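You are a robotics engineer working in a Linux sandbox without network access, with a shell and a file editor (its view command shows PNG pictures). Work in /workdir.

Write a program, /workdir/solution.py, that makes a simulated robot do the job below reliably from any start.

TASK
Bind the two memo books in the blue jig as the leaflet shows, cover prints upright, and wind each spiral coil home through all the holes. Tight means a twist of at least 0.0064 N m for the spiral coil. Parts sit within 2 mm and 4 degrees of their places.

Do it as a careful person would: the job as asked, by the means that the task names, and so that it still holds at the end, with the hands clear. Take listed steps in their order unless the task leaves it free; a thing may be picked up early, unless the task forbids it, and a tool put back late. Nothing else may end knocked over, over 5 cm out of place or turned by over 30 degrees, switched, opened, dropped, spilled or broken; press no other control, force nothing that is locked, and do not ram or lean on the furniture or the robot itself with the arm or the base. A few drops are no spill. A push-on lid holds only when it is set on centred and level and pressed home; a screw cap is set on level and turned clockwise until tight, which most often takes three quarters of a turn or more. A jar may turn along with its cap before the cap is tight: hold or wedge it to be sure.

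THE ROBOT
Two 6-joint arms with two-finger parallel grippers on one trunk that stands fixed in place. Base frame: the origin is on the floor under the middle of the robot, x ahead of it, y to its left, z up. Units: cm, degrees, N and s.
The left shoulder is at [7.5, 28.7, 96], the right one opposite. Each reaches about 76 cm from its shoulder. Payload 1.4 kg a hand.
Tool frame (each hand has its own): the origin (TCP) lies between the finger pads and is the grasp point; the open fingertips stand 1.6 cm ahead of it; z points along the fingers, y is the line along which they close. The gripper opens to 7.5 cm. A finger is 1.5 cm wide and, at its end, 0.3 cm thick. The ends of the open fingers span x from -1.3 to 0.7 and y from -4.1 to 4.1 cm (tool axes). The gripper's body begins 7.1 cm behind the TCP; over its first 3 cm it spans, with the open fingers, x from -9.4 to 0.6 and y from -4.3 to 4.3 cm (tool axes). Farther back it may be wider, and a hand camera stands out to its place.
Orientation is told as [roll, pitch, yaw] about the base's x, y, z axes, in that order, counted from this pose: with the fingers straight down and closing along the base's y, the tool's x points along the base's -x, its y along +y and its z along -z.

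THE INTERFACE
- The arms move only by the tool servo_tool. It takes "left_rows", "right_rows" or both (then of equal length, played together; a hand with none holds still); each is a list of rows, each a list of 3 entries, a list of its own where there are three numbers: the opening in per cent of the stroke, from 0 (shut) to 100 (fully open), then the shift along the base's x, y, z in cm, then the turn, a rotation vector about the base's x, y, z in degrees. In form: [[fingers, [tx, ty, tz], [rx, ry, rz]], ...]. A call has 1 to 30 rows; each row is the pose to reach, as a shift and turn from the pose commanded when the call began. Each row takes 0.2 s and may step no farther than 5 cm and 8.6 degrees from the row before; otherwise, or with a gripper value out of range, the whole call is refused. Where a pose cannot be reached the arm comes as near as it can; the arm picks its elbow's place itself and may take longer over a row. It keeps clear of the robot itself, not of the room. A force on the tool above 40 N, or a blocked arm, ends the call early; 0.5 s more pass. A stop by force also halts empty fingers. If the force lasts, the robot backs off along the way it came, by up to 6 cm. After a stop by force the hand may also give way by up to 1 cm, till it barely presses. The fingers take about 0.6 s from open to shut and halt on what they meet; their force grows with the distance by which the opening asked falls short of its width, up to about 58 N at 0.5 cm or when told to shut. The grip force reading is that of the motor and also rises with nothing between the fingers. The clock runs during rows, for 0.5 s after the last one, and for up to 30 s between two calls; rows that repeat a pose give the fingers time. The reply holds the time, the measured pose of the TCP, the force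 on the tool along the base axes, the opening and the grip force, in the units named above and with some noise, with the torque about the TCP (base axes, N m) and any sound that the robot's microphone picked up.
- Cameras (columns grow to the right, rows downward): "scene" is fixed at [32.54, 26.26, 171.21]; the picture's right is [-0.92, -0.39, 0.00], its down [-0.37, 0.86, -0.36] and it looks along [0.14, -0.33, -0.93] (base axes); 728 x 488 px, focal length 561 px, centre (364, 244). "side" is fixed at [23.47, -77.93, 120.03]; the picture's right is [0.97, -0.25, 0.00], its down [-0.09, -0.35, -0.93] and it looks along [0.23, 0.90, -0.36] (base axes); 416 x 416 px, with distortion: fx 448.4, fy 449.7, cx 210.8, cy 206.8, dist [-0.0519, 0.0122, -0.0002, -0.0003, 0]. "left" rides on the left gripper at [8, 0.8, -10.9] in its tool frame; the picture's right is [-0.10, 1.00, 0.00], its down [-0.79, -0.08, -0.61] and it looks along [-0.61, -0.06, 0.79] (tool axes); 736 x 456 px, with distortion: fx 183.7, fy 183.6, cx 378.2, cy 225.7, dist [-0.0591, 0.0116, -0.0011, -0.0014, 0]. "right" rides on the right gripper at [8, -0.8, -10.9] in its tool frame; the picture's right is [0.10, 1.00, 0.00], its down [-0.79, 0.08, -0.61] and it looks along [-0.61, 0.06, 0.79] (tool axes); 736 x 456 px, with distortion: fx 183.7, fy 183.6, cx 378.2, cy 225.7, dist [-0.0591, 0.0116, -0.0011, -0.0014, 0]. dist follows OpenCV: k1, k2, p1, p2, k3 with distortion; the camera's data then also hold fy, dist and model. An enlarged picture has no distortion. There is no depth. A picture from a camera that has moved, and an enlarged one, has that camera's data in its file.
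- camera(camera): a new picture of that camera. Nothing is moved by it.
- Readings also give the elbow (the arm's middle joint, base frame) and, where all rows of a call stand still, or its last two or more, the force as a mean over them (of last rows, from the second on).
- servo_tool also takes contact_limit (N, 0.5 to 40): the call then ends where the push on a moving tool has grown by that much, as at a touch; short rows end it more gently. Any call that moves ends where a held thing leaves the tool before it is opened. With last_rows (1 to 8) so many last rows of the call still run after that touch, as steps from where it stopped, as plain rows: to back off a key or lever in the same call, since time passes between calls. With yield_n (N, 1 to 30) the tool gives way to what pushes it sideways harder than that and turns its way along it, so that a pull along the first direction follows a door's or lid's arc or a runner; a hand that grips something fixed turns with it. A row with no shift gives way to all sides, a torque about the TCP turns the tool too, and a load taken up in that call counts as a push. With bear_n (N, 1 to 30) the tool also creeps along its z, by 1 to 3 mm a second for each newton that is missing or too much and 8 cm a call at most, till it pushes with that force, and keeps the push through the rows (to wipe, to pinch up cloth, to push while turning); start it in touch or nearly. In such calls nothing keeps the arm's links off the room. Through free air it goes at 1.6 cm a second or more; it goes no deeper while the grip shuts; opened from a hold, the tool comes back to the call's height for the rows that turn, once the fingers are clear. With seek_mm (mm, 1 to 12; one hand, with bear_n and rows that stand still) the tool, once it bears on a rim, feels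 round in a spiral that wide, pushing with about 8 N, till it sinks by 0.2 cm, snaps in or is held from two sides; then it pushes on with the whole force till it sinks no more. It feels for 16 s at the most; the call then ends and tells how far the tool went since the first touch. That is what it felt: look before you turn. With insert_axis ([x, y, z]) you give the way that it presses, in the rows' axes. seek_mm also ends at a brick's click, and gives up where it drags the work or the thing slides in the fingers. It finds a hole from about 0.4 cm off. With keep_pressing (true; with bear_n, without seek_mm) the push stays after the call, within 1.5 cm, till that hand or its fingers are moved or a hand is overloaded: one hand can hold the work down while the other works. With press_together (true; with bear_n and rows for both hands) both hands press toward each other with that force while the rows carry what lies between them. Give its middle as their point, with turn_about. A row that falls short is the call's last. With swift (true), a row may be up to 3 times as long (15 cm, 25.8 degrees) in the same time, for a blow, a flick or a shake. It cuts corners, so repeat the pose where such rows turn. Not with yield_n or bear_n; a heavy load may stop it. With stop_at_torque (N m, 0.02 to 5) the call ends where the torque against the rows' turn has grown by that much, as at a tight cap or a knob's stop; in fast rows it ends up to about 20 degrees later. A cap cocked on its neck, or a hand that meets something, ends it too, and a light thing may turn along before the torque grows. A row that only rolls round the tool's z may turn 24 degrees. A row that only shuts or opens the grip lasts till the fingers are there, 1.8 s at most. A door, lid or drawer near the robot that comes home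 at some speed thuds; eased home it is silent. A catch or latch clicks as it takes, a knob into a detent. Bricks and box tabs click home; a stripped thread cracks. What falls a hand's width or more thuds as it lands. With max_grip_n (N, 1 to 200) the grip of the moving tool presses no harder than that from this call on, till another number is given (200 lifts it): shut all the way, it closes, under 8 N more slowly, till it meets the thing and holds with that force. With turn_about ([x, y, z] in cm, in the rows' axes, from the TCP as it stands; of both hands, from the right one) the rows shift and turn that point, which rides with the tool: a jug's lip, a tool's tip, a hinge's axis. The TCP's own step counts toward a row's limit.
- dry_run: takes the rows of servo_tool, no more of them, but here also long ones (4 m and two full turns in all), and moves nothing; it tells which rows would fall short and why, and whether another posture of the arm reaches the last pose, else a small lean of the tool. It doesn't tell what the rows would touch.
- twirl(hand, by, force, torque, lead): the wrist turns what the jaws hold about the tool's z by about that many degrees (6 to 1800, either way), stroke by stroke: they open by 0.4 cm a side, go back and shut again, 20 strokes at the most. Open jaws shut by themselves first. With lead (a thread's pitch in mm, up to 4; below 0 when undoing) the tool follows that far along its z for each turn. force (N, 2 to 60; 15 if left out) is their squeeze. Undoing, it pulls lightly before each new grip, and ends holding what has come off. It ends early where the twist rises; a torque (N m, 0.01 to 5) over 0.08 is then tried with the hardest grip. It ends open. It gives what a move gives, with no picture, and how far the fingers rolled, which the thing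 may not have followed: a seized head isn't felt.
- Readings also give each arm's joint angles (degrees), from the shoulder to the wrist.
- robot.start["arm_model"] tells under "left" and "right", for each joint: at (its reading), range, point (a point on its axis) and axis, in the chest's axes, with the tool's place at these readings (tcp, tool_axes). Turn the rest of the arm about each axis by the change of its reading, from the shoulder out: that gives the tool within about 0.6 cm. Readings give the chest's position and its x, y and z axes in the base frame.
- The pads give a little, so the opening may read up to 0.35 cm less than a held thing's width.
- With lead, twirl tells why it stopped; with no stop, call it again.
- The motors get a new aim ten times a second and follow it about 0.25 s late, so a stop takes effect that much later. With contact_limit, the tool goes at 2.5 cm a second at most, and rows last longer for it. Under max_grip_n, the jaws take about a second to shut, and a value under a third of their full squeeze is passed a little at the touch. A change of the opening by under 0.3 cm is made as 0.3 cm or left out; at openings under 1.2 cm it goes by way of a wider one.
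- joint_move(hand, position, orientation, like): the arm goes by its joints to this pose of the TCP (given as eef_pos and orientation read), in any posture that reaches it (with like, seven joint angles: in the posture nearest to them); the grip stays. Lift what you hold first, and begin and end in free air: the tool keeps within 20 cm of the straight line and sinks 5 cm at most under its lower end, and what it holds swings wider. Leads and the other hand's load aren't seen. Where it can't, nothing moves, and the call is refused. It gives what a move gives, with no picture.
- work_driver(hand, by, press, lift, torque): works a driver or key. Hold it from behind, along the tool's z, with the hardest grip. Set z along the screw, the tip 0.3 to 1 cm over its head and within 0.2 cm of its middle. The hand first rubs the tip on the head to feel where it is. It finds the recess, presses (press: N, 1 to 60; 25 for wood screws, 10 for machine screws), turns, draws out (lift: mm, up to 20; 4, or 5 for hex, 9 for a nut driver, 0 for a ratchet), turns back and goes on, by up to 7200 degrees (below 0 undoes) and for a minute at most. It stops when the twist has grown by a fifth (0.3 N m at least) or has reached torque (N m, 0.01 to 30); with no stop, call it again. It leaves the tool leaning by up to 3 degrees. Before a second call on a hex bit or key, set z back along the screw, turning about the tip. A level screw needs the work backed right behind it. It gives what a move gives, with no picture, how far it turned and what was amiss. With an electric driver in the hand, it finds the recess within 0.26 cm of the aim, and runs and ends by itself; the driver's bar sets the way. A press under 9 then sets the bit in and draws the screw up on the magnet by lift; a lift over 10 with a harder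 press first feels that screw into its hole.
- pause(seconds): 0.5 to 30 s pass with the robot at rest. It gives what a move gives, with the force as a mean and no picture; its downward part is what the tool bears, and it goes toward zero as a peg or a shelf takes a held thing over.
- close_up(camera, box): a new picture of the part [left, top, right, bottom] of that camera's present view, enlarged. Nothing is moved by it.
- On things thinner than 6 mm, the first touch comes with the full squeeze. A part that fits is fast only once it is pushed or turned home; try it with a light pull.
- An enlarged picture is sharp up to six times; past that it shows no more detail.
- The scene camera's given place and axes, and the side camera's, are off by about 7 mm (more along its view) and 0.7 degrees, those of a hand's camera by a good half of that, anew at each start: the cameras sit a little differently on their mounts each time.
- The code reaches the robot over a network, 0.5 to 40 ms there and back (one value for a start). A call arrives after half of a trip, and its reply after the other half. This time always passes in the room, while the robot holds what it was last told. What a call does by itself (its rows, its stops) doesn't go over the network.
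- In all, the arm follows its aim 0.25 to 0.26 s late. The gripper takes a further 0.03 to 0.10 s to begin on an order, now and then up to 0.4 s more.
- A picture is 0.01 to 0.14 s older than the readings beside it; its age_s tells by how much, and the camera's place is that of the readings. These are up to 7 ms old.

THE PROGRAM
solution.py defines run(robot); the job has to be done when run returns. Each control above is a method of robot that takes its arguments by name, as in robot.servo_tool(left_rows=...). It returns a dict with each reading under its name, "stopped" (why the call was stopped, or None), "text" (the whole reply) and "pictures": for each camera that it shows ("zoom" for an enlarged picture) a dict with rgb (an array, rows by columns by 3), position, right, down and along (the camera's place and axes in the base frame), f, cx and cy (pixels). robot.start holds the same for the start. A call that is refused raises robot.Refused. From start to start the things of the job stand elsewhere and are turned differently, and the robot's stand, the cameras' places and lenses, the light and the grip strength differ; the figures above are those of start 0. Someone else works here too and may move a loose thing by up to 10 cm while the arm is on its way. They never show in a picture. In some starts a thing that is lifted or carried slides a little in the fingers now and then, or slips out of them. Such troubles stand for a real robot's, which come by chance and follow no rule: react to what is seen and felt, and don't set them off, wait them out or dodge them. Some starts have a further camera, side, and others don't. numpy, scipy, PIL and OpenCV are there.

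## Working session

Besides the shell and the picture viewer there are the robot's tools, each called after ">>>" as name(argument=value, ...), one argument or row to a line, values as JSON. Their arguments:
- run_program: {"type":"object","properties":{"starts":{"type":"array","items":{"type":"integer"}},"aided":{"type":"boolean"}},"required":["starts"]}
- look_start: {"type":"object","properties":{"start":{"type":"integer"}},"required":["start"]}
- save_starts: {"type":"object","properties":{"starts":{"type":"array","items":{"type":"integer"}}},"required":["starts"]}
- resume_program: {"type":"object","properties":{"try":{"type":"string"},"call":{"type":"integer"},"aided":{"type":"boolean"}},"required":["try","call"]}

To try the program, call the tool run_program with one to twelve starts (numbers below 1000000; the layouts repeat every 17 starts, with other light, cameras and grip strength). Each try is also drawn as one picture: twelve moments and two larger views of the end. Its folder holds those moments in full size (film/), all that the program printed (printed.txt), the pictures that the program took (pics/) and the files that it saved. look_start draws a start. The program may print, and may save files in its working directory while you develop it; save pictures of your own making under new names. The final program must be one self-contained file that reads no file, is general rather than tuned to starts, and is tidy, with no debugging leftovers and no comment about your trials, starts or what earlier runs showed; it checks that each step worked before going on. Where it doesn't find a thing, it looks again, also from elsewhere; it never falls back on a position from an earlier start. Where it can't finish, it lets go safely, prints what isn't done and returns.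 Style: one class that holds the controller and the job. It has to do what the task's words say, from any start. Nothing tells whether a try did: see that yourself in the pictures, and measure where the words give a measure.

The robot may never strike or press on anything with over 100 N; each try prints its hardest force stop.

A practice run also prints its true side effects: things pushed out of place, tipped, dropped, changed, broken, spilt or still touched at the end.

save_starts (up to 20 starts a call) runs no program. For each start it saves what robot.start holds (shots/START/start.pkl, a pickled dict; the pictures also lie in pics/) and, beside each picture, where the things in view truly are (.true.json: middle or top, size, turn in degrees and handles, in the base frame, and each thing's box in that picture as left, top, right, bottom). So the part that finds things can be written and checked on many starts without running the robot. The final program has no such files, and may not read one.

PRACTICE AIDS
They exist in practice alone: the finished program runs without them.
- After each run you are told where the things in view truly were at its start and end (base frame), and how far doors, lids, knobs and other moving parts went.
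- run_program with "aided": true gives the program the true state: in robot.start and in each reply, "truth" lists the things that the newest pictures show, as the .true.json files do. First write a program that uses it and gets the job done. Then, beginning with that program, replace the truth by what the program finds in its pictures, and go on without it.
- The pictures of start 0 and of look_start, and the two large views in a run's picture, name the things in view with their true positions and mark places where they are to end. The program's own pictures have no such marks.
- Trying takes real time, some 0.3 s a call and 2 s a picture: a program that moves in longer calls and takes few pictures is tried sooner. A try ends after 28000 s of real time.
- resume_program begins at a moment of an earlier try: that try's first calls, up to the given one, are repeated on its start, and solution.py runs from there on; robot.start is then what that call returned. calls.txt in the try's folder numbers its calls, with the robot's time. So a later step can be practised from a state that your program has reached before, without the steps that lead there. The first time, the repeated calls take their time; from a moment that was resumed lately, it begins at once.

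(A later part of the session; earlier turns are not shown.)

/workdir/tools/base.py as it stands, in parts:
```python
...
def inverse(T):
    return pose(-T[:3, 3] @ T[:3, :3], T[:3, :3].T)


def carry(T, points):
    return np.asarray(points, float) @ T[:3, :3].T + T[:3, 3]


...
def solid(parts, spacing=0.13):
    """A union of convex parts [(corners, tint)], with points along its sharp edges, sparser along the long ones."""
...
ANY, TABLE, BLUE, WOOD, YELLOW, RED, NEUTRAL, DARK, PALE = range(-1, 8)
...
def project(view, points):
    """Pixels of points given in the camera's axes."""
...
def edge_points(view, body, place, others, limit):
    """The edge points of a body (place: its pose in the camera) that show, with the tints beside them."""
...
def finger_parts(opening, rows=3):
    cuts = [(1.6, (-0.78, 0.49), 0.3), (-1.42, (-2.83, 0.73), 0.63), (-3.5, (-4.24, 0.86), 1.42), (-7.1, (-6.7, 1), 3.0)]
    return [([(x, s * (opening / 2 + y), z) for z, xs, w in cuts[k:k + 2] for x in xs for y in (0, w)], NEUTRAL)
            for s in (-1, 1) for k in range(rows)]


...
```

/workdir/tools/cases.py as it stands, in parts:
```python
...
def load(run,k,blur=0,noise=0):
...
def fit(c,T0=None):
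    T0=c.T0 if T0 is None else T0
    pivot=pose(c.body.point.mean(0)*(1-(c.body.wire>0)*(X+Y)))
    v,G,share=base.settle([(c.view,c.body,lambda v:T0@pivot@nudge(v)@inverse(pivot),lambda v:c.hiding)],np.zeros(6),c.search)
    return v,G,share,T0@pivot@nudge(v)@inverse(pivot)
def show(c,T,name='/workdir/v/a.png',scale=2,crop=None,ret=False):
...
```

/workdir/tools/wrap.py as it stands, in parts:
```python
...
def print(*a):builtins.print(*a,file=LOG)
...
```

```bash
cd /workdir/tools; cat wrap.py; cat dev_solution.py; cat cases.py; cat build.py; cat lg.sh; cat t_load.py
```

```text
import pickle, time, os
import bind
from bind import *
np.set_printoptions(precision=2,suppress=True,linewidth=220)
LOG=open('log.txt','w',buffering=1)
import builtins
def print(*a):builtins.print(*a,file=LOG)
KEEP=('arms','things','slots','x','cov','taken','laid','pegged','n','k')
class Dbg(Binder):
    n=0;k=0;cases=False;truthful=False;skew=0;J=None
    def __init__(s,robot,state=None):
        if state is None:super().__init__(robot)
        else:
            s.robot=robot;s.__dict__.update(pickle.load(open(state,'rb')));s.now.update(robot.start)
    def call(s,name,**a):
        s.n+=1;r=super().call(name,**a)
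        if r.get('stopped') or any(w in r['text'] for w in('sound','hear','thud','click','crack','microph')):print('   call',s.n,name,'STOP',r.get('stopped'),r['text'][-200:])
        for l in r['text'].split('\n'):
            if 'reach' in l or 'left the' in l or 'slip' in l:print('   call',s.n,name,'SHORT',l)
        return r
    def note(s,*a):
        if a[0]=='TROUBLE':builtins.print('call',s.n,*a)
        print('  ',*[np.round(v,2) if isinstance(v,(float,np.floating)) else v for v in a])
    def note_fit(s,view,body,T0,T,hiding,v,G,share,surprise,good):
        s.k+=1;im=((view.rgb/255.)**.75*255).astype('u1')
        if s.cases:pickle.dump(({**view.__dict__,'log':None,'soft':None,'rgb':cv2.imencode('.png',view.rgb)[1]},body,T0,T,hiding,s.search,next((n for n,t in s.things.items() if t.body is body),'other')),open(f'case{s.k:03d}.pkl','wb'))
        for TT,col in((T0,(255,255,0)),(T,(255,0,0) if good else (255,0,255))):
            for u,w in edge_points(view,body,TT,hiding,600 if TT is T else 150)[1]:cv2.circle(im,(int(round(u)),int(round(w))),1,col,-1)
        cv2.putText(im,str(s.k),(5,25),0,.9,(255,255,255),2)
        cv2.imwrite(f'fit{s.k:03d}.jpg',im[...,::-1])
        name=next((n for n,t in s.things.items() if t.body is body),'other')
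        print(f'   fit{s.k} {view.side[0]} {name}',v,'sd',np.sqrt(np.diag(np.linalg.inv(G+np.eye(6)*.05))),f'share {share:.2f} surprise {surprise:.0f}','' if good else 'BAD')
    def save(s):
        pickle.dump({k:v for k,v in s.__dict__.items() if k not in('robot','note_fit') and not callable(v)}|{'now':{k:v for k,v in s.now.items() if k!='pictures'}},open(f'state{s.n}.pkl','wb'))
    def mark(s,what,side):
        print(f'== {what} {side} call {s.n} t={s.now["time"]}');s.save()
        if what=='try' and 'truth' in s.now:print('      true',s.sheets(side))
    def sheets(s,side):
        J=np.r_[np.round((s.where('jig')[:2,3]-(2,-.5))/5)*5+(2,-.5),74];T=pose(J)@station(1 if side=='left' else 0)
        b=carry(inverse(s.trough(side))@s.where(side+' load'),(0,0,3.8))-[0,6.4,3.8]
        for t in s.now.get('truth',[]):
            c=carry(inverse(T),t['centre'])-[0,6.4,3.8]
            if t['name']==('back board','squared block','ruled block','front cover')[s.laid[side]] and abs(c[0])<5 and abs(c[1])<4:return c,'belief',b
    def peek(s,what,side,name='jig'):
        v=s.picture(OTHER[side],carry(s.trough(side),box((-2,1),(-1,15),(0,12))),1)
        cv2.imwrite(f'peek{s.n:03d}_{what}.jpg',v.rgb[...,::-1])
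        J=s.where('jig')[:3,3]
        for t in s.now.get('truth',[]):
            if np.abs(np.array(t['centre'][:2])-s.trough(side)[:2,3]-[0,7]).max()<8:print('      truth',t['name'],t['centre'],t.get('yaw'),t.get('tilt'))
    def snap(s,side,name,points,border=1.):
        v=s.picture(side,points,border);cv2.imwrite(name+'.png',v.rgb[...,::-1])
        pickle.dump((v,s.camera(side),s.tool(side),{n:s.where(n) for n in s.things},s.now.get('truth')),open(name+'.pkl','wb'));return v
    def truth(s,word='coil'):
        for t in s.now.get('truth',[]):
            if word in t['name']:print('      truth',{k:v for k,v in t.items() if k!='box'})
    def fix(s):
        for n,a in s.arms.items():
            a.stuck=getattr(a,'stuck',np.zeros(6))
            if not hasattr(a,'links'):a.read=None;a.links=s.motors(n)
        s.doubted=getattr(s,'doubted',set())
        for t in s.things.values():
            if not hasattr(t.body,'wire'):t.body.wire=0
        return s
    def tr(s,tag,side='left',pic=False):
        if pic:s.peek2(tag,side)
        y=s.trough(side)[1,3]+7;o=''
        for t in s.now.get('truth',[]):
            if abs(t['centre'][1]-y-(6 if 'coil' in t['name'] else 0))<4 and t['centre'][0]>s.trough(side)[0,3]-4 and t['name'] in('spiral coil','front cover','back board'):o+=f" {t['name'][:2]} {t['centre']} {t['yaw']} {t['tilt']}"
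        print(tag,s.n,o,'| F',s.now[side+'_ft_force'],'w',s.now[side+'_opening'],s.now[side+'_gripper_force'])
    def peek2(s,tag,side):
        v=s.picture(OTHER[side],carry(s.trough(side),box((-2,1),(8,15),(0,17))),1)
        cv2.imwrite(f'peek{s.n:03d}_{tag}.jpg',v.rgb[...,::-1])
    def rel(s,side='left',J=None):
        if 'truth' not in s.now:return ''
        J=np.r_[np.round((s.where('jig')[:2,3]-(2,-.5))/5)*5+(2,-.5),74] if s.J is None else s.J
        """true coil bottom in the true trough frame (assuming it leans as the trough)"""
        T=pose(J)@station(1 if side=='left' else 0);o=''
        for t in s.now.get('truth',[]):
            c=carry(inverse(T),t['centre'])
            if t['name']=='spiral coil' and abs(c[1]-12.75)<4 and abs(c[0])<4:o+=f"coil {c-4.9*Z} yaw {t['yaw']} tilt {t['tilt']}"
        for t in s.now.get('truth',[]):
            c=carry(inverse(T),t['centre'])
            if t['name'] in('back board','front cover') and abs(c[1]-6.4)<4 and abs(c[0])<4:o+=f" | {t['name'][0]} {c-[0,6.35,3.8]} {t['tilt']}"
        return o
    def tr(s,tag,side='left',hand='left',pic=True):
        if pic:s.peek2(tag,side,hand)
        b=gap(s.trough(side),s.where(hand+' load')) if hand+' load' in s.things else ''
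        print(f'{tag:8s}',s.n,s.rel(side),'\n        belief',b,'F',s.now[hand+'_ft_force'],'w',s.now[hand+'_opening'])
    def peek2(s,tag,side,hand='left'):
        v=s.picture(OTHER[hand],carry(s.trough(side),box((-2,1),(10,15),(4,12))),1)
        cv2.imwrite(f'peek{s.n:03d}_{tag}.jpg',v.rgb[...,::-1])
    def at(s,up,az,x=-.62,y=12.8,side='left',hand='left'):
        C=inverse(s.tool(hand))@s.where(hand+' load');f=C[:3,:3].T@Z;az0=np.degrees(np.arctan2(f[1],f[0]))
        return s.trough(side)@pose((x,y,7.6+up),turn(Z*(az-az0)))@inverse(C)
    def tip(s,hand='left'):return (inverse(s.tool(hand))@s.where(hand+' load'))[:3,3]
    def true(s,name,side='left',hand='left',pic=True):
        if pic:s.picture(hand,carry(s.trough(side),box((-2,1),(0,15),(0,12))),1)
        T=pose(s.J)@station(1 if side=='left' else 0)
        for t in s.now.get('truth',[]):
            c=carry(inverse(T),t['centre'])
            if t['name']==name and abs(c[0])<4 and abs(c[1]-(12.75 if 'coil' in name else 6.4))<4:
                return np.r_[c-([0,0,4.9] if 'coil' in name else [0,6.35,3.8]),t['yaw'],t['tilt']]
        return np.zeros(5)*np.nan
    offsets=[(0,0),(-.12,0),(0,.12),(.12,0),(0,-.12),(0,0),(-.12,.12),(.12,.12),(.12,-.12),(-.12,-.12),(-.24,0),(.24,0),(0,.24),(0,-.24)]
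    def probe(s,side,book,aimed,tip):
        if s.truthful:s.call('camera',camera=OTHER[side])
        print('   rake',s.n,aimed,tip,s.rel(book))
    def probe2(s,side,book,down):
        if 'truth' in s.now and down==0:s.picture(side,carry(s.trough(book),box((-2,1),(10,15),(4,12))),1)
        print('   wind',s.n,'down %.2f'%down,s.rel(book))
    def note_ends(s,view,place,heights,others,evidence,best,score):
        s.k+=1;pickle.dump((view,place,heights,others,s.now.get('truth')),open(f'ends{s.k:03d}.pkl','wb'));im=((view.rgb/255.)**.75*255).astype('u1')
        for p,k,h in zip(project(view,carry(place,helix(heights))),evidence,heights):
            if k:cv2.circle(im,tuple(np.round(p).clip(-9,999).astype(int).tolist()),1,(0,255,0) if k>0 else (255,0,0) if k<-.2 else (0,0,255),-1)
        cv2.imwrite(f'fit{s.k:03d}.jpg',im[...,::-1]);print(f'   ends{s.k}',best[[0,-1]],'score %.0f'%score)
import sys; sys.path.insert(0,'/workdir/tools')
from wrap import *
def run(robot):
    d=Dbg(robot);d.cases=True;d.work()
import pickle,glob,sys
sys.path.insert(0,'/workdir/tools')
import base
from base import *
np.set_printoptions(precision=2,suppress=True,linewidth=200)
def load(run,k,blur=0,noise=0):
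    f=glob.glob(f'/workdir/runs/{run}*/case{k:03d}.pkl')
    if not f:return None
    v,body,T0,T,hiding,search,name=pickle.load(open(f[0],'rb'))
    rgb=cv2.imdecode(v['rgb'],1)
    if blur:rgb=np.clip(cv2.GaussianBlur(rgb.astype('f4'),(0,0),blur)+np.random.default_rng(k).normal(0,noise,rgb.shape),0,255).astype('u1')
    w=base.view_of(dict(rgb=rgb,right=X,down=Y,along=Z,position=[0,0,0],f=1,cx=0,cy=0))
    for n in('place','dist','f','centre','size','table','side'):setattr(w,n,v[n])
    return Record(view=w,body=body,T0=T0,T=T,hiding=hiding,search=search,name=name,k=k)
def fit(c,T0=None):
    T0=c.T0 if T0 is None else T0
    pivot=pose(c.body.point.mean(0)*(1-(c.body.wire>0)*(X+Y)))
    v,G,share=base.settle([(c.view,c.body,lambda v:T0@pivot@nudge(v)@inverse(pivot),lambda v:c.hiding)],np.zeros(6),c.search)
    return v,G,share,T0@pivot@nudge(v)@inverse(pivot)
def show(c,T,name='/workdir/v/a.png',scale=2,crop=None,ret=False):
    point,pixel,normal,sides=base.edge_points(c.view,c.body,T,c.hiding,450)
    off,w=base.edge_peaks(c.view,pixel,normal,sides,6)
    im=cv2.resize(((c.view.rgb/255.)**.8*255).astype('u1'),None,fx=scale,fy=scale,interpolation=cv2.INTER_CUBIC)
    tot=(w*np.exp(-.5*(off/.9)**2)).sum(1)
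    for p,n,o,ww,t in zip(pixel,normal,off,w,tot):
        q=lambda p:tuple(np.round((p+.5)*scale-.5).astype(int).tolist())
        cv2.circle(im,q(p),2,(0,255,0) if t>.15 else (255,0,0),-1)
        if t<=.15 and ww[0]>.15:cv2.line(im,q(p),q(p+o[0]*n),(255,255,0),1)
    if crop:im=im[crop[1]*scale:crop[3]*scale,crop[0]*scale:crop[2]*scale]
    if ret:return im
    cv2.imwrite(name,im[...,::-1])
import ast,re,sys
base=open('/workdir/tools/base.py').read();src=open('/workdir/tools/bind.py').read().replace('from base import *\n','')
HOOKS={'note','mark','note_fit','note_ends','probe','probe2'}
drop=set()
for n in ast.walk(ast.parse(src)):
    if isinstance(n,ast.FunctionDef) and n.name in HOOKS:drop|=set(range(n.lineno,n.end_lineno+2))
    if isinstance(n,ast.Expr) and isinstance(n.value,ast.Call) and getattr(n.value.func,'attr','') in HOOKS:drop|=set(range(n.lineno,n.end_lineno+1))
    if isinstance(n,ast.Assign) and getattr(n.targets[0],'attr','')=='search':drop.add(n.lineno)
src='\n'.join(l for k,l in enumerate(src.split('\n'),1) if k not in drop)
head='''"""Bind two memo books in the blue jig: stack the sheets in its troughs, then wind a spiral coil into each.

The hands' cameras measure the jig, the parts and the arms' own errors by fitting edge models to
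their pictures; one Kalman filter holds all of it, and every move is worked out from that belief."""

'''
out=head+base+'\n\n# ---------------------------------------------------------------- the job\n'+src+'\n\ndef run(robot):\n    Binder(robot).work()\n'
ast.parse(out);open(sys.argv[1] if sys.argv[1:] else '/workdir/solution.py','w').write(out);print(out.count('\n'),'lines')
#!/bin/bash
# lg.sh run : short log
cat /workdir/runs/$1*/log.txt | grep -v -e '   fit.*[0-9] $' -e travel -e resid | cut -c1-${2:-200}
import sys,random
from cases import *
from multiprocessing import Pool
fs=sorted(f for p in sys.argv[1].split(',') for f in glob.glob(f'/workdir/runs/{p}*/case*.pkl'))
def one(f):
    run=f.split('/')[-2];k=int(f.split('case')[-1][:-4]);P=pickle.load(open(f,'rb'))
    if 'load' not in P[-1] or P[1].wire or P[0]['side'] in P[-1]:return None
    c=load(run,k);a=fit(c)
    if max(np.linalg.norm(a[0][:3]),np.linalg.norm(a[0][3:])/9)<.33:return run,k,c.name,None
    c.search=np.linalg.inv(np.linalg.inv(c.search)+np.diag(1/np.square([.2,.25,.25,1.6,1,1])));b=fit(c)
    return run,k,c.name,c.body.tints,a[0],a[2],b[0],b[2]
with Pool(2) as p:R=[r for r in p.map(one,fs,20) if r]
print(len(R))
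for r in R:
    if r[3] is not None:print(r[0],r[1],r[2][0],r[3],r[4][:4],'%.2f'%r[5],'tight',r[6][:4],'%.2f'%r[7])
```

```bash
cd /workdir/tools; export OMP_NUM_THREADS=1 OPENBLAS_NUM_THREADS=1
cat > t_own.py <<'EOF'
import sys,random
from cases import *
from multiprocessing import Pool
fs=sorted(f for p in sys.argv[1].split(',') for f in glob.glob(f'/workdir/runs/{p}*/case*.pkl'))
def one(f):
    run=f.split('/')[-2];k=int(f.split('case')[-1][:-4]);P=pickle.load(open(f,'rb'))
    if 'load' not in P[-1] or P[1].wire or P[0]['side'] not in P[-1]:return None
    c=load(run,k);a=fit(c);t=c.body.tints[0];th=round(np.ptp(c.body.corners[:,0]),1)
    c.body=Record(**{**vars(c.body),'tints':[ANY]});b=fit(c)
    c.body=Record(**{**vars(c.body),'tints':[PALE]});d=fit(c)
    return run,k,c.name,(t,th),a[0],a[2],b[0],b[2],d[0],d[2]
with Pool(2) as p:R=[r for r in p.map(one,fs,20) if r]
print(len(R))
for key in sorted({(r[2],r[3]) for r in R}):
    S=[r for r in R if (r[2],r[3])==key]
    print(key,len(S))
    for nm,i in(('own',4),('any',6),('pale',8)):
        V=np.array([r[i] for r in S]);sh=np.array([r[i+1] for r in S])
        print('   ',nm,'mean',V.mean(0),'sd',V.std(0),'share',np.percentile(sh,[5,25,50,75]))
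pickle.dump(R,open('/tmp/own.pkl','wb'))
EOF
time python3 t_own.py 077,078,068,067
```

```text
222
('left load', (3, np.float64(0.4))) 27
    own mean [-0.01  0.02 -0.   -0.02 -0.27 -0.  ] sd [0.01 0.07 0.08 0.06 0.22 0.11] share [0.64 0.78 0.84 0.9 ]
    any mean [-0.01  0.03 -0.01 -0.01 -0.28 -0.01] sd [0.01 0.09 0.09 0.07 0.22 0.11] share [0.83 0.87 0.9  0.97]
    pale mean [-0.01  0.01  0.   -0.01 -0.17  0.02] sd [0.01 0.04 0.05 0.02 0.16 0.11] share [0.   0.   0.   0.03]
('left load', (4, np.float64(0.2))) 21
    own mean [-0.02 -0.04  0.06 -0.06 -0.01 -0.04] sd [0.02 0.07 0.09 0.22 0.14 0.11] share [0.44 0.52 0.65 0.95]
    any mean [-0.01 -0.03  0.04 -0.03 -0.05  0.03] sd [0.04 0.08 0.1  0.28 0.17 0.18] share [0.72 0.82 0.92 0.97]
    pale mean [-0.01 -0.02  0.02 -0.03  0.04 -0.02] sd [0.03 0.06 0.08 0.24 0.19 0.09] share [0.17 0.26 0.38 0.55]
('left load', (7, np.float64(0.2))) 28
    own mean [-0.   -0.   -0.   -0.03  0.03 -0.03] sd [0.01 0.08 0.09 0.08 0.25 0.11] share [0.79 0.81 0.91 0.98]
    any mean [-0.   -0.   -0.   -0.02  0.03 -0.03] sd [0.01 0.08 0.09 0.08 0.25 0.11] share [0.79 0.82 0.91 0.98]
    pale mean [-0.   -0.   -0.   -0.03  0.03 -0.03] sd [0.01 0.08 0.09 0.08 0.25 0.11] share [0.79 0.81 0.91 0.98]
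('left load', (7, np.float64(0.4))) 29
    own mean [-0.01  0.01  0.01 -0.01 -0.24 -0.04] sd [0.02 0.07 0.07 0.12 0.2  0.12] share [0.76 0.88 0.94 0.97]
    any mean [-0.01  0.01  0.01 -0.01 -0.24 -0.05] sd [0.02 0.07 0.07 0.12 0.2  0.12] share [0.76 0.88 0.92 0.96]
    pale mean [-0.01  0.01  0.01 -0.01 -0.24 -0.04] sd [0.02 0.07 0.07 0.12 0.2  0.12] share [0.76 0.88 0.94 0.97]
('right load', (3, np.float64(0.4))) 26
    own mean [-0.01 -0.02 -0.01  0.04 -0.16  0.01] sd [0.02 0.11 0.11 0.07 0.13 0.18] share [0.69 0.8  0.94 0.98]
    any mean [-0.01 -0.02 -0.01  0.04 -0.16  0.02] sd [0.02 0.11 0.11 0.08 0.13 0.18] share [0.86 0.9  0.97 0.98]
    pale mean [-0.   -0.01 -0.01  0.03 -0.09 -0.01] sd [0.02 0.06 0.06 0.03 0.08 0.16] share [0. 0. 0. 0.]
('right load', (6, np.float64(0.2))) 27
    own mean [-0.    0.04  0.03  0.03  0.1   0.02] sd [0.04 0.1  0.1  0.16 0.21 0.15] share [0.25 0.45 0.51 0.64]
    any mean [-0.   -0.03 -0.02 -0.11  0.01 -0.11] sd [0.06 0.11 0.16 0.33 0.26 0.34] share [0.38 0.67 0.75 0.85]
    pale mean [-0.   -0.01 -0.02 -0.05  0.05 -0.09] sd [0.03 0.1  0.11 0.31 0.25 0.3 ] share [0.47 0.73 0.79 0.83]
('right load', (7, np.float64(0.2))) 28
    own mean [-0.01  0.02  0.01  0.07  0.03  0.02] sd [0.02 0.11 0.12 0.07 0.14 0.16] share [0.84 0.92 0.96 0.97]
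    any mean [-0.01  0.02  0.01  0.07  0.03  0.02] sd [0.02 0.11 0.12 0.07 0.14 0.16] share [0.85 0.93 0.96 0.97]
    pale mean [-0.01  0.02  0.01  0.07  0.03  0.02] sd [0.02 0.11 0.12 0.07 0.14 0.16] share [0.84 0.92 0.96 0.97]
('right load', (7, np.float64(0.4))) 36
    own mean [-0.   -0.04 -0.03  0.04 -0.14  0.  ] sd [0.02 0.12 0.12 0.11 0.11 0.15] share [0.76 0.88 0.97 0.97]
    any mean [-0.   -0.04 -0.03  0.04 -0.14  0.  ] sd [0.02 0.12 0.12 0.11 0.11 0.15] share [0.75 0.83 0.96 0.97]
    pale mean [-0.   -0.04 -0.03  0.04 -0.14  0.  ] sd [0.02 0.12 0.12 0.11 0.11 0.15] share [0.76 0.88 0.97 0.97]
real	0m11.580s
user	0m19.724s
sys	0m1.731s
```

```bash
cd /workdir/tools; export OMP_NUM_THREADS=1 OPENBLAS_NUM_THREADS=1
python3 - <<'EOF'
import pickle,numpy as np
np.set_printoptions(precision=2,suppress=True,linewidth=200)
R=pickle.load(open('/tmp/own.pkl','rb'))
for r in R:
    if r[3][0]==6:print(r[0],r[1],'own',r[4],'%.2f'%r[5],'any',r[6],'%.2f'%r[7],'pale',r[8],'%.2f'%r[9])
EOF
grep -n -A28 'plan right 3' ../runs/078_start109/log.txt | cut -c1-170 | head -70
```

```text
077_start107 144 own [0.   0.15 0.13 0.02 0.19 0.1 ] 0.73 any [ 0.05  0.    0.05 -0.1  -0.22  0.02] 0.66 pale [0.01 0.16 0.12 0.09 0.26 0.14] 0.87
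077_start107 146 own [ 0.01  0.   -0.01 -0.01  0.1   0.01] 0.63 any [ 0.01  0.   -0.02  0.09  0.02  0.04] 0.92 pale [ 0.01  0.   -0.02  0.09 -0.01  0.05] 0.83
077_start108 140 own [-0.02  0.02  0.03 -0.05  0.11 -0.17] 0.61 any [-0.01 -0.04 -0.1   0.09  0.18 -0.15] 0.68 pale [-0.01 -0.04 -0.1   0.05  0.31 -0.2 ] 0.83
077_start108 142 own [-0.02  0.    0.    0.   -0.05 -0.06] 0.46 any [-0.02 -0.    0.   -0.   -0.01 -0.06] 0.75 pale [-0.02 -0.    0.   -0.   -0.01 -0.06] 0.75
078_start109 140 own [ 0.02  0.19 -0.15  0.61  0.28  0.06] 0.49 any [-0.23  0.26  0.61  0.29  0.33  0.73] 0.37 pale [ 0.01 -0.2  -0.38  0.05  0.27 -0.3 ] 0.70
078_start109 142 own [-0.05  0.03  0.07 -0.07 -0.19 -0.13] 0.20 any [ 0.06 -0.04 -0.06 -0.2   0.5  -0.5 ] 0.43 pale [ 0.08  0.02 -0.   -0.2   0.26 -0.32] 0.35
078_start109 150 own [-0.07  0.38  0.39  0.32 -0.24 -0.05] 0.33 any [ 0.04 -0.14 -0.15 -0.3   0.2  -0.72] 0.41 pale [ 0.01 -0.04 -0.08  0.23  0.46 -0.69] 0.51
078_start109 152 own [ 0.14 -0.2  -0.18  0.07  0.73  0.03] 0.48 any [ 0.03 -0.21 -0.2  -0.36  0.25 -0.45] 0.51 pale [ 0.03 -0.21 -0.2  -0.36  0.25 -0.47] 0.52
078_start109 158 own [-0.03  0.12  0.1   0.18  0.54 -0.32] 0.23 any [ 0.1  -0.19 -0.15 -0.29 -0.2   0.11] 0.33 pale [-0.01 -0.01 -0.02  0.11  0.21 -0.15] 0.45
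078_start109 160 own [-0.01  0.04  0.08  0.2   0.4   0.25] 0.29 any [-0.11 -0.28 -0.2  -1.   -0.51 -1.03] 0.90 pale [-0.11 -0.28 -0.2  -1.   -0.51 -1.03] 0.88
078_start109 164 own [0.01 0.18 0.08 0.24 0.1  0.4 ] 0.35 any [-0.05  0.03  0.13 -1.29 -0.72 -0.5 ] 0.84 pale [-0.06  0.03  0.12 -1.13 -0.71 -0.47] 0.81
078_start110 136 own [ 0.02  0.06  0.08 -0.04  0.19  0.24] 0.66 any [ 0.05 -0.17 -0.19 -0.15  0.43  0.14] 0.82 pale [ 0.04 -0.02 -0.09  0.11  0.45  0.26] 0.76
078_start110 138 own [ 0.02  0.02  0.04 -0.05  0.01  0.08] 0.64 any [ 0.04 -0.06 -0.11  0.09  0.11  0.04] 0.91 pale [ 0.04 -0.06 -0.1   0.11  0.06  0.06] 0.86
078_start110 142 own [-0.02  0.    0.02 -0.01 -0.19 -0.06] 0.64 any [-0.01 -0.01 -0.02  0.2  -0.17 -0.06] 0.91 pale [-0.01 -0.01 -0.02  0.14 -0.16 -0.06] 0.91
078_start111 136 own [-0.    0.08  0.09 -0.03  0.18  0.03] 0.73 any [ 0.02  0.08  0.09 -0.04  0.04 -0.11] 0.90 pale [-0.01  0.09  0.09  0.01  0.1   0.11] 0.94
078_start111 138 own [ 0.01  0.    0.01 -0.02  0.04  0.05] 0.64 any [ 0.01  0.    0.01 -0.   -0.04  0.07] 0.86 pale [ 0.01  0.    0.01 -0.   -0.03  0.08] 0.86
078_start112 140 own [-0.02  0.01  0.03 -0.13  0.19 -0.13] 0.58 any [ 0.02 -0.13 -0.16 -0.08  0.28 -0.28] 0.68 pale [-0.03  0.06  0.07 -0.04  0.1   0.03] 0.76
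078_start112 142 own [ 0.    0.01  0.03 -0.06  0.02  0.03] 0.46 any [ 0.01 -0.02 -0.04  0.03  0.16 -0.  ] 0.76 pale [ 0.01 -0.02 -0.04  0.04  0.16 -0.  ] 0.76
078_start113 140 own [-0.03 -0.05 -0.06 -0.05  0.07 -0.16] 0.72 any [ 0.01 -0.07 -0.06 -0.09 -0.12 -0.39] 0.69 pale [-0.03 -0.04 -0.03 -0.06  0.03 -0.16] 0.76
078_start113 142 own [-0.01 -0.   -0.   -0.03  0.07 -0.06] 0.51 any [-0.01 -0.   -0.   -0.03  0.07 -0.07] 0.71 pale [-0.01 -0.01 -0.04  0.08  0.11 -0.06] 0.71
078_start114 140 own [ 0.04 -0.01 -0.01 -0.03  0.04 -0.02] 0.45 any [-0.04  0.2   0.17  0.13  0.14  0.43] 0.75 pale [-0.02  0.15  0.14  0.08  0.06  0.31] 0.83
078_start114 142 own [-0.   -0.01 -0.01 -0.03  0.11 -0.05] 0.50 any [-0.01  0.07  0.1  -0.08 -0.09  0.03] 0.93 pale [-0.01  0.07  0.1  -0.07 -0.11  0.03] 0.79
078_start115 136 own [-0.03 -0.05 -0.06  0.01  0.11 -0.  ] 0.67 any [-0.01 -0.05 -0.06 -0.02 -0.03 -0.17] 0.71 pale [-0.03 -0.05 -0.06  0.03  0.11  0.05] 0.78
078_start115 138 own [-0.   -0.   -0.   -0.01  0.03 -0.02] 0.42 any [-0.   -0.   -0.    0.01  0.06 -0.02] 0.69 pale [-0.   -0.   -0.    0.01  0.05 -0.02] 0.67
078_start152 136 own [ 0.01  0.12  0.12  0.1  -0.06  0.36] 0.62 any [ 0.01 -0.09 -0.09 -0.03 -0.1  -0.21] 0.51 pale [ 0.01  0.12  0.13  0.09 -0.09  0.38] 0.79
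078_start152 138 own [ 0.01  0.01  0.02 -0.05  0.05  0.06] 0.56 any [ 0.02  0.02  0.04 -0.03 -0.12  0.12] 0.83 pale [ 0.02  0.02  0.04 -0.03 -0.12  0.12] 0.83
078_start152 142 own [-0.03  0.02  0.05 -0.21 -0.12 -0.03] 0.51 any [-0.01 -0.01 -0.02  0.18 -0.1  -0.08] 0.80 pale [-0.01 -0.01 -0.02  0.18 -0.11 -0.07] 0.80
279:   plan right 3 0.89 [28, -3, 5] 0 -14
280-   travel right room 2.18 need 2.0 0 0 q [ 45.28   3.56 129.14  16.93  84.88  -5.87]
281-   fit132 r right rack [-0.14  0.06 -0.08 -0.37 -0.07  0.09] sd [0.01 0.02 0.03 0.26 0.1  0.07] share 0.86 surprise 1 
282-   fit133 r right rack [-0.05 -0.04 -0.02 -0.16  0.07 -0.03] sd [0.01 0.01 0.02 0.21 0.1  0.07] share 0.87 surprise 1 
283-   astride [-0.18  0.09 -0.08 -0.13 -0.2  -0.14]
284-== closing right call 268 t=438.4
285-   width 0.06 held [ 0.13 -0.01 -0.07 -0.26 -0.05 -0.19]
286-== lifted right call 270 t=443.4
287-   travel right room 1.51 need 1.23 0 0 q [ 43.01  34.82  85.73  27.85  77.15 -45.92]
288-   fit134 r jig [ 0.06  0.44  0.57  0.54 -0.45  0.29] sd [0.18 1.17 0.91 3.88 3.   0.88] share 0.45 surprise 1 
289-   fit135 l jig [-0.02 -0.09  0.04 -0.01 -0.09 -0.12] sd [0.22 0.29 0.3  0.39 0.63 0.34] share 0.70 surprise 1 
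290-   fit136 l right load [-0.05 -0.04  0.43  0.49 -0.53  0.23] sd [0.12 0.25 0.23 0.41 0.25 0.22] share 0.97 surprise 1 
291-   fit137 l jig [ 0.01 -0.01 -0.    0.07 -0.01 -0.02] sd [0.18 0.23 0.26 0.35 0.62 0.27] share 0.72 surprise 0 
292-   fit138 l right load [0.12 0.53 0.25 0.74 0.14 0.14] sd [0.69 1.5  1.68 2.75 1.41 1.32] share 0.75 surprise 3 
293-   fit139 r jig [ 0.07 -0.03  0.09  0.02 -0.07 -0.05] sd [0.15 1.52 0.86 4.04 1.42 0.74] share 0.74 surprise 0 
294-   fit140 r right load [ 0.02  0.19 -0.15  0.61  0.28  0.06] sd [0.09 0.31 0.75 2.99 0.74 0.46] share 0.49 surprise 2 
295-== over right call 276 t=449.8
296-   fit141 r jig [ 0.14 -0.1  -0.    0.12 -0.06 -0.12] sd [0.15 0.13 0.76 3.31 1.06 0.67] share 0.31 surprise 2 
297-   fit142 r right load [-0.05  0.03  0.07 -0.07 -0.19 -0.13] sd [0.79 3.2  3.08 4.19 1.55 1.27] share 0.20 surprise 4 BAD
298-   fit143 l jig [-0.03 -0.02 -0.02  0.09  0.01 -0.06] sd [0.14 0.18 0.21 0.3  0.53 0.23] share 0.74 surprise 0 
299-   fit144 l right load [-0.04 -0.66 -0.45  4.62  0.07 -0.49] sd [0.63 1.4  1.83 3.29 1.67 1.02] share 0.46 surprise 5 BAD
300-   fit145 l jig [ 0.   -0.01  0.    0.07  0.   -0.03] sd [0.15 0.19 0.21 0.31 0.53 0.24] share 0.78 surprise 0 
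301-   fit146 l right load [ 0.   -1.27  0.08 -1.55  0.1   1.11] sd [1.2  2.79 2.64 3.85 2.   2.06] share 0.54 surprise 10 
302-   down [ -0.08  -1.11   0.95  -1.42 -28.17   1.03] floor 0.62 along 0.05
303-== try right call 285 t=459.1
304-   fit147 l jig [-0.01 -0.03 -0.01  0.06 -0.06 -0.09] sd [0.18 0.24 0.26 0.35 0.59 0.28] share 0.74 surprise 1 
305-   fit148 l right load [0.09 0.49 0.1  0.39 0.29 0.35] sd [0.35 0.71 0.75 1.19 0.77 0.6 ] share 0.64 surprise 3 
306-   fit149 r jig [-0.05  0.01 -0.02 -0.04  0.05  0.14] sd [0.07 1.28 0.76 3.75 1.34 0.34] share 0.69 surprise 0 
307-   second fit 0.15 0.33 0.56 [0.   1.3  0.2  0.57 2.73 0.4 ]
```

```bash
cd /workdir/tools; export OMP_NUM_THREADS=1 OPENBLAS_NUM_THREADS=1
python3 - <<'EOF'
from cases import *
ims=[]
for run,k in(('078_start109',136),('078_start109',138),('078_start109',140),('078_start114',136),('078_start114',138),('078_start114',140)):
    c=load(run,k);im=show(c,c.T,scale=1,ret=True)
    for u,w in base.edge_points(c.view,c.body,c.T0,c.hiding,100)[1]:cv2.circle(im,(int(u),int(w)),1,(255,255,0),-1)
    h,w=im.shape[:2];s=min(620/w,520/h);im=cv2.resize(im,None,fx=s,fy=s,interpolation=cv2.INTER_AREA)
    o=np.zeros((520,620,3),'u1');o[:im.shape[0],:im.shape[1]]=im;ims.append(o)
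cv2.imwrite('/workdir/v/a.png',np.vstack([np.hstack(ims[:3]),np.hstack(ims[3:])])[...,::-1])
EOF
```

```text
(no output)
```

View /workdir/v/a.png

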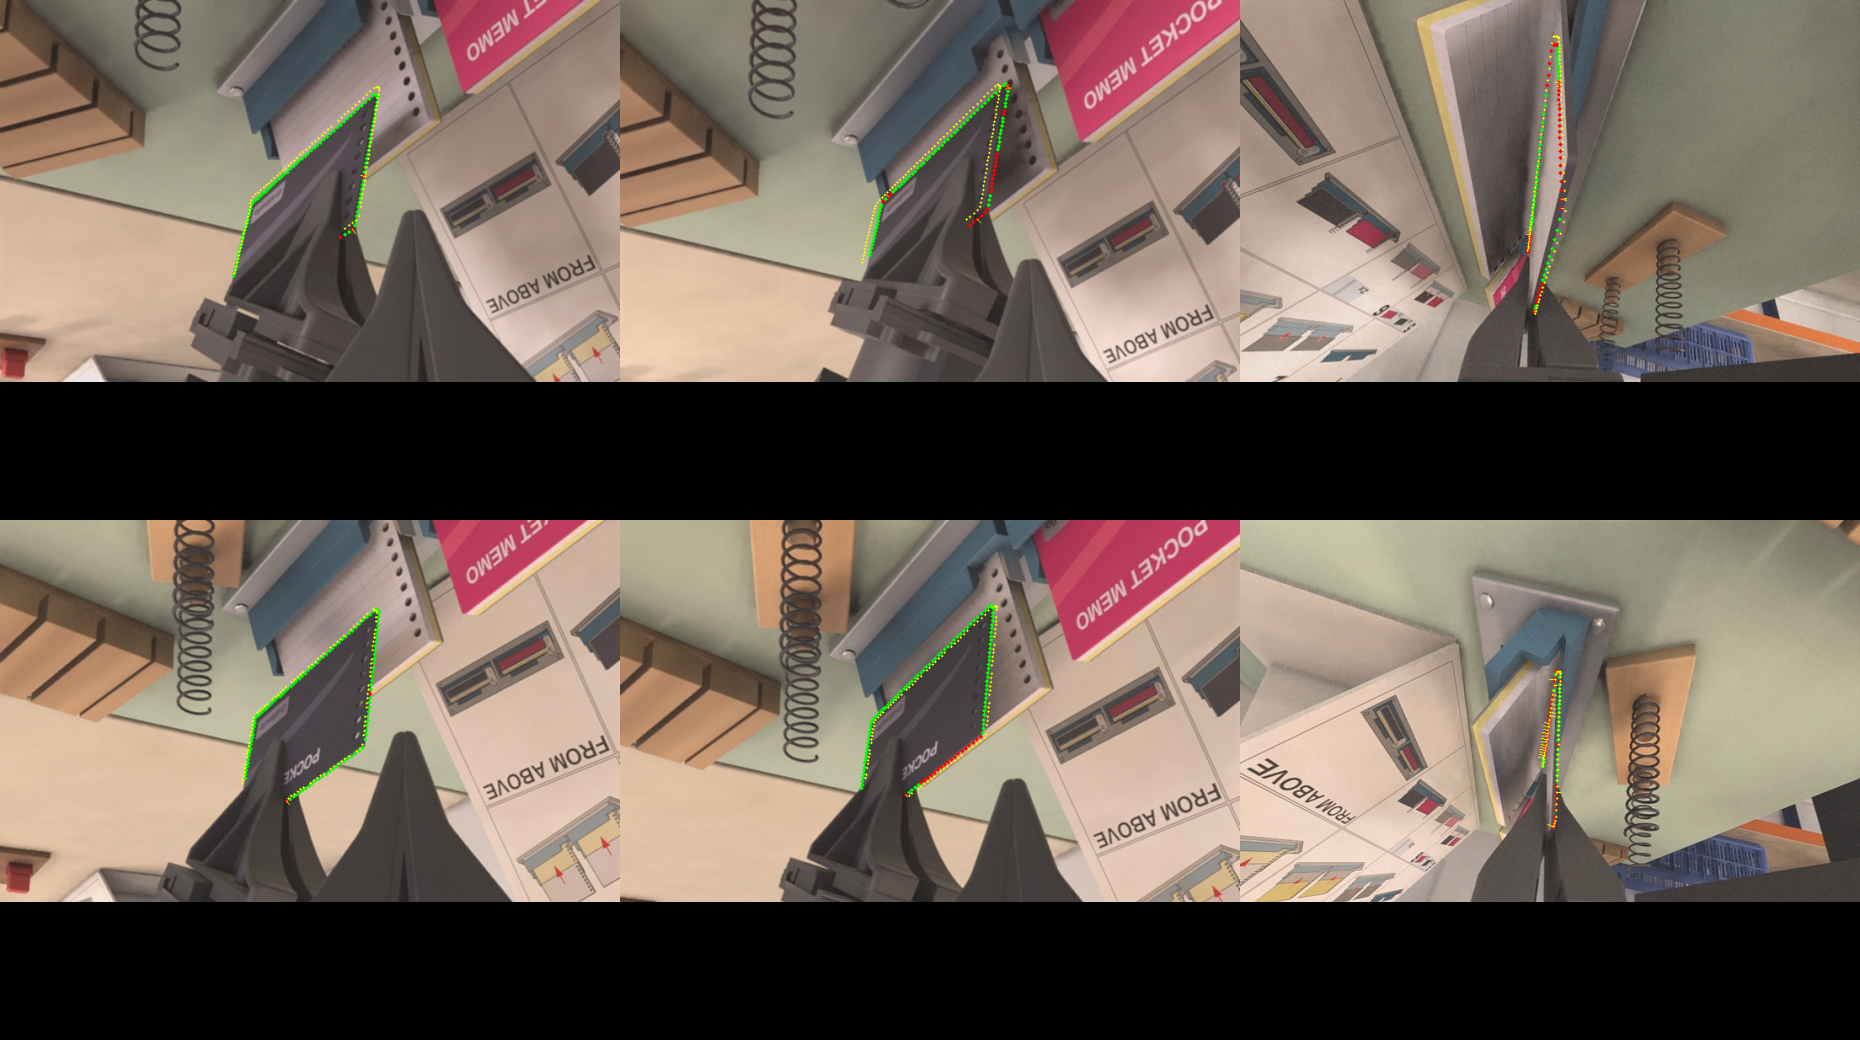

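```bash
cd /workdir/tools; export OMP_NUM_THREADS=1 OPENBLAS_NUM_THREADS=1
python3 - <<'EOF'
from cases import *
c=load('078_start109',138)
print(c.view.rgb.shape,np.sqrt(np.diag(c.search)),c.view.f)
im=cv2.resize(((c.view.rgb/255.)**.6*255).astype('u1'),None,fx=3,fy=3,interpolation=cv2.INTER_CUBIC)
for T,col in((c.T0,(255,255,0)),(c.T,(255,0,0))):
    for u,w in base.edge_points(c.view,c.body,T,c.hiding,60)[1]:cv2.circle(im,(int(3*u+1),int(3*w+1)),2,col,-1)
cv2.imwrite('/workdir/v/a.png',im[200:1100,750:1600,::-1])
print(inverse(c.T0)[:3,3])
EOF
```

```text
(454, 736, 3) [0.15 0.87 0.76 6.15 0.49 0.44] [999. 999.]
[-14.39  33.12  31.34]
```

View /workdir/v/a.png

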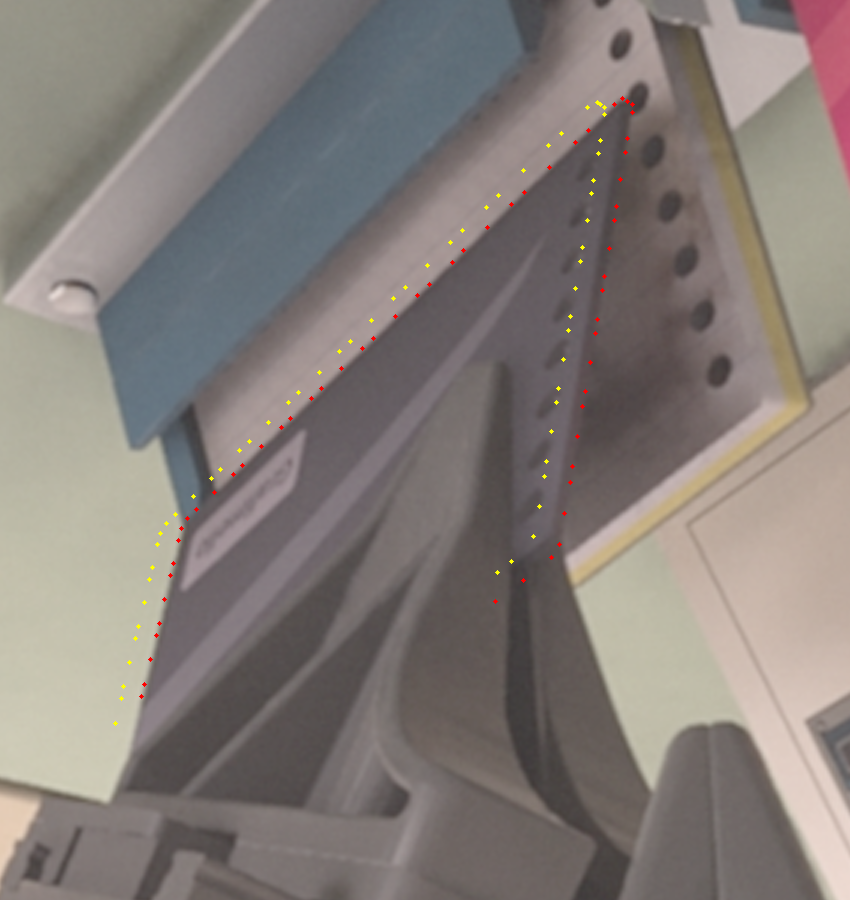

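```bash
cd /workdir/tools; export OMP_NUM_THREADS=1 OPENBLAS_NUM_THREADS=1
python3 - <<'EOF'
from cases import *
ims=[]
for k in(136,138,144):
    c=load('078_start109',k)
    im=cv2.resize(((c.view.rgb/255.)**.6*255).astype('u1'),None,fx=3,fy=3,interpolation=cv2.INTER_CUBIC)
    for T,col in((c.T0,(255,255,0)),(c.T,(255,0,0))):
        for u,w in base.edge_points(c.view,c.body,T,c.hiding,60)[1]:cv2.circle(im,(int(3*u+1),int(3*w+1)),2,col,-1)
    for body,at,m in c.hiding:
        if len(body.planes)==8:
            f=solid(finger_parts(0.06,2),0.05)
            for u,w in project(c.view,carry(at,f.point)):cv2.circle(im,(int(np.clip(3*u+1,-9,9999)),int(np.clip(3*w+1,-9,9999))),1,(0,255,255),-1)
    ims.append(im[250:1100,850:1500])
cv2.imwrite('/workdir/v/a.png',np.hstack(ims)[...,::-1])
EOF
```

```text
(no output)
```

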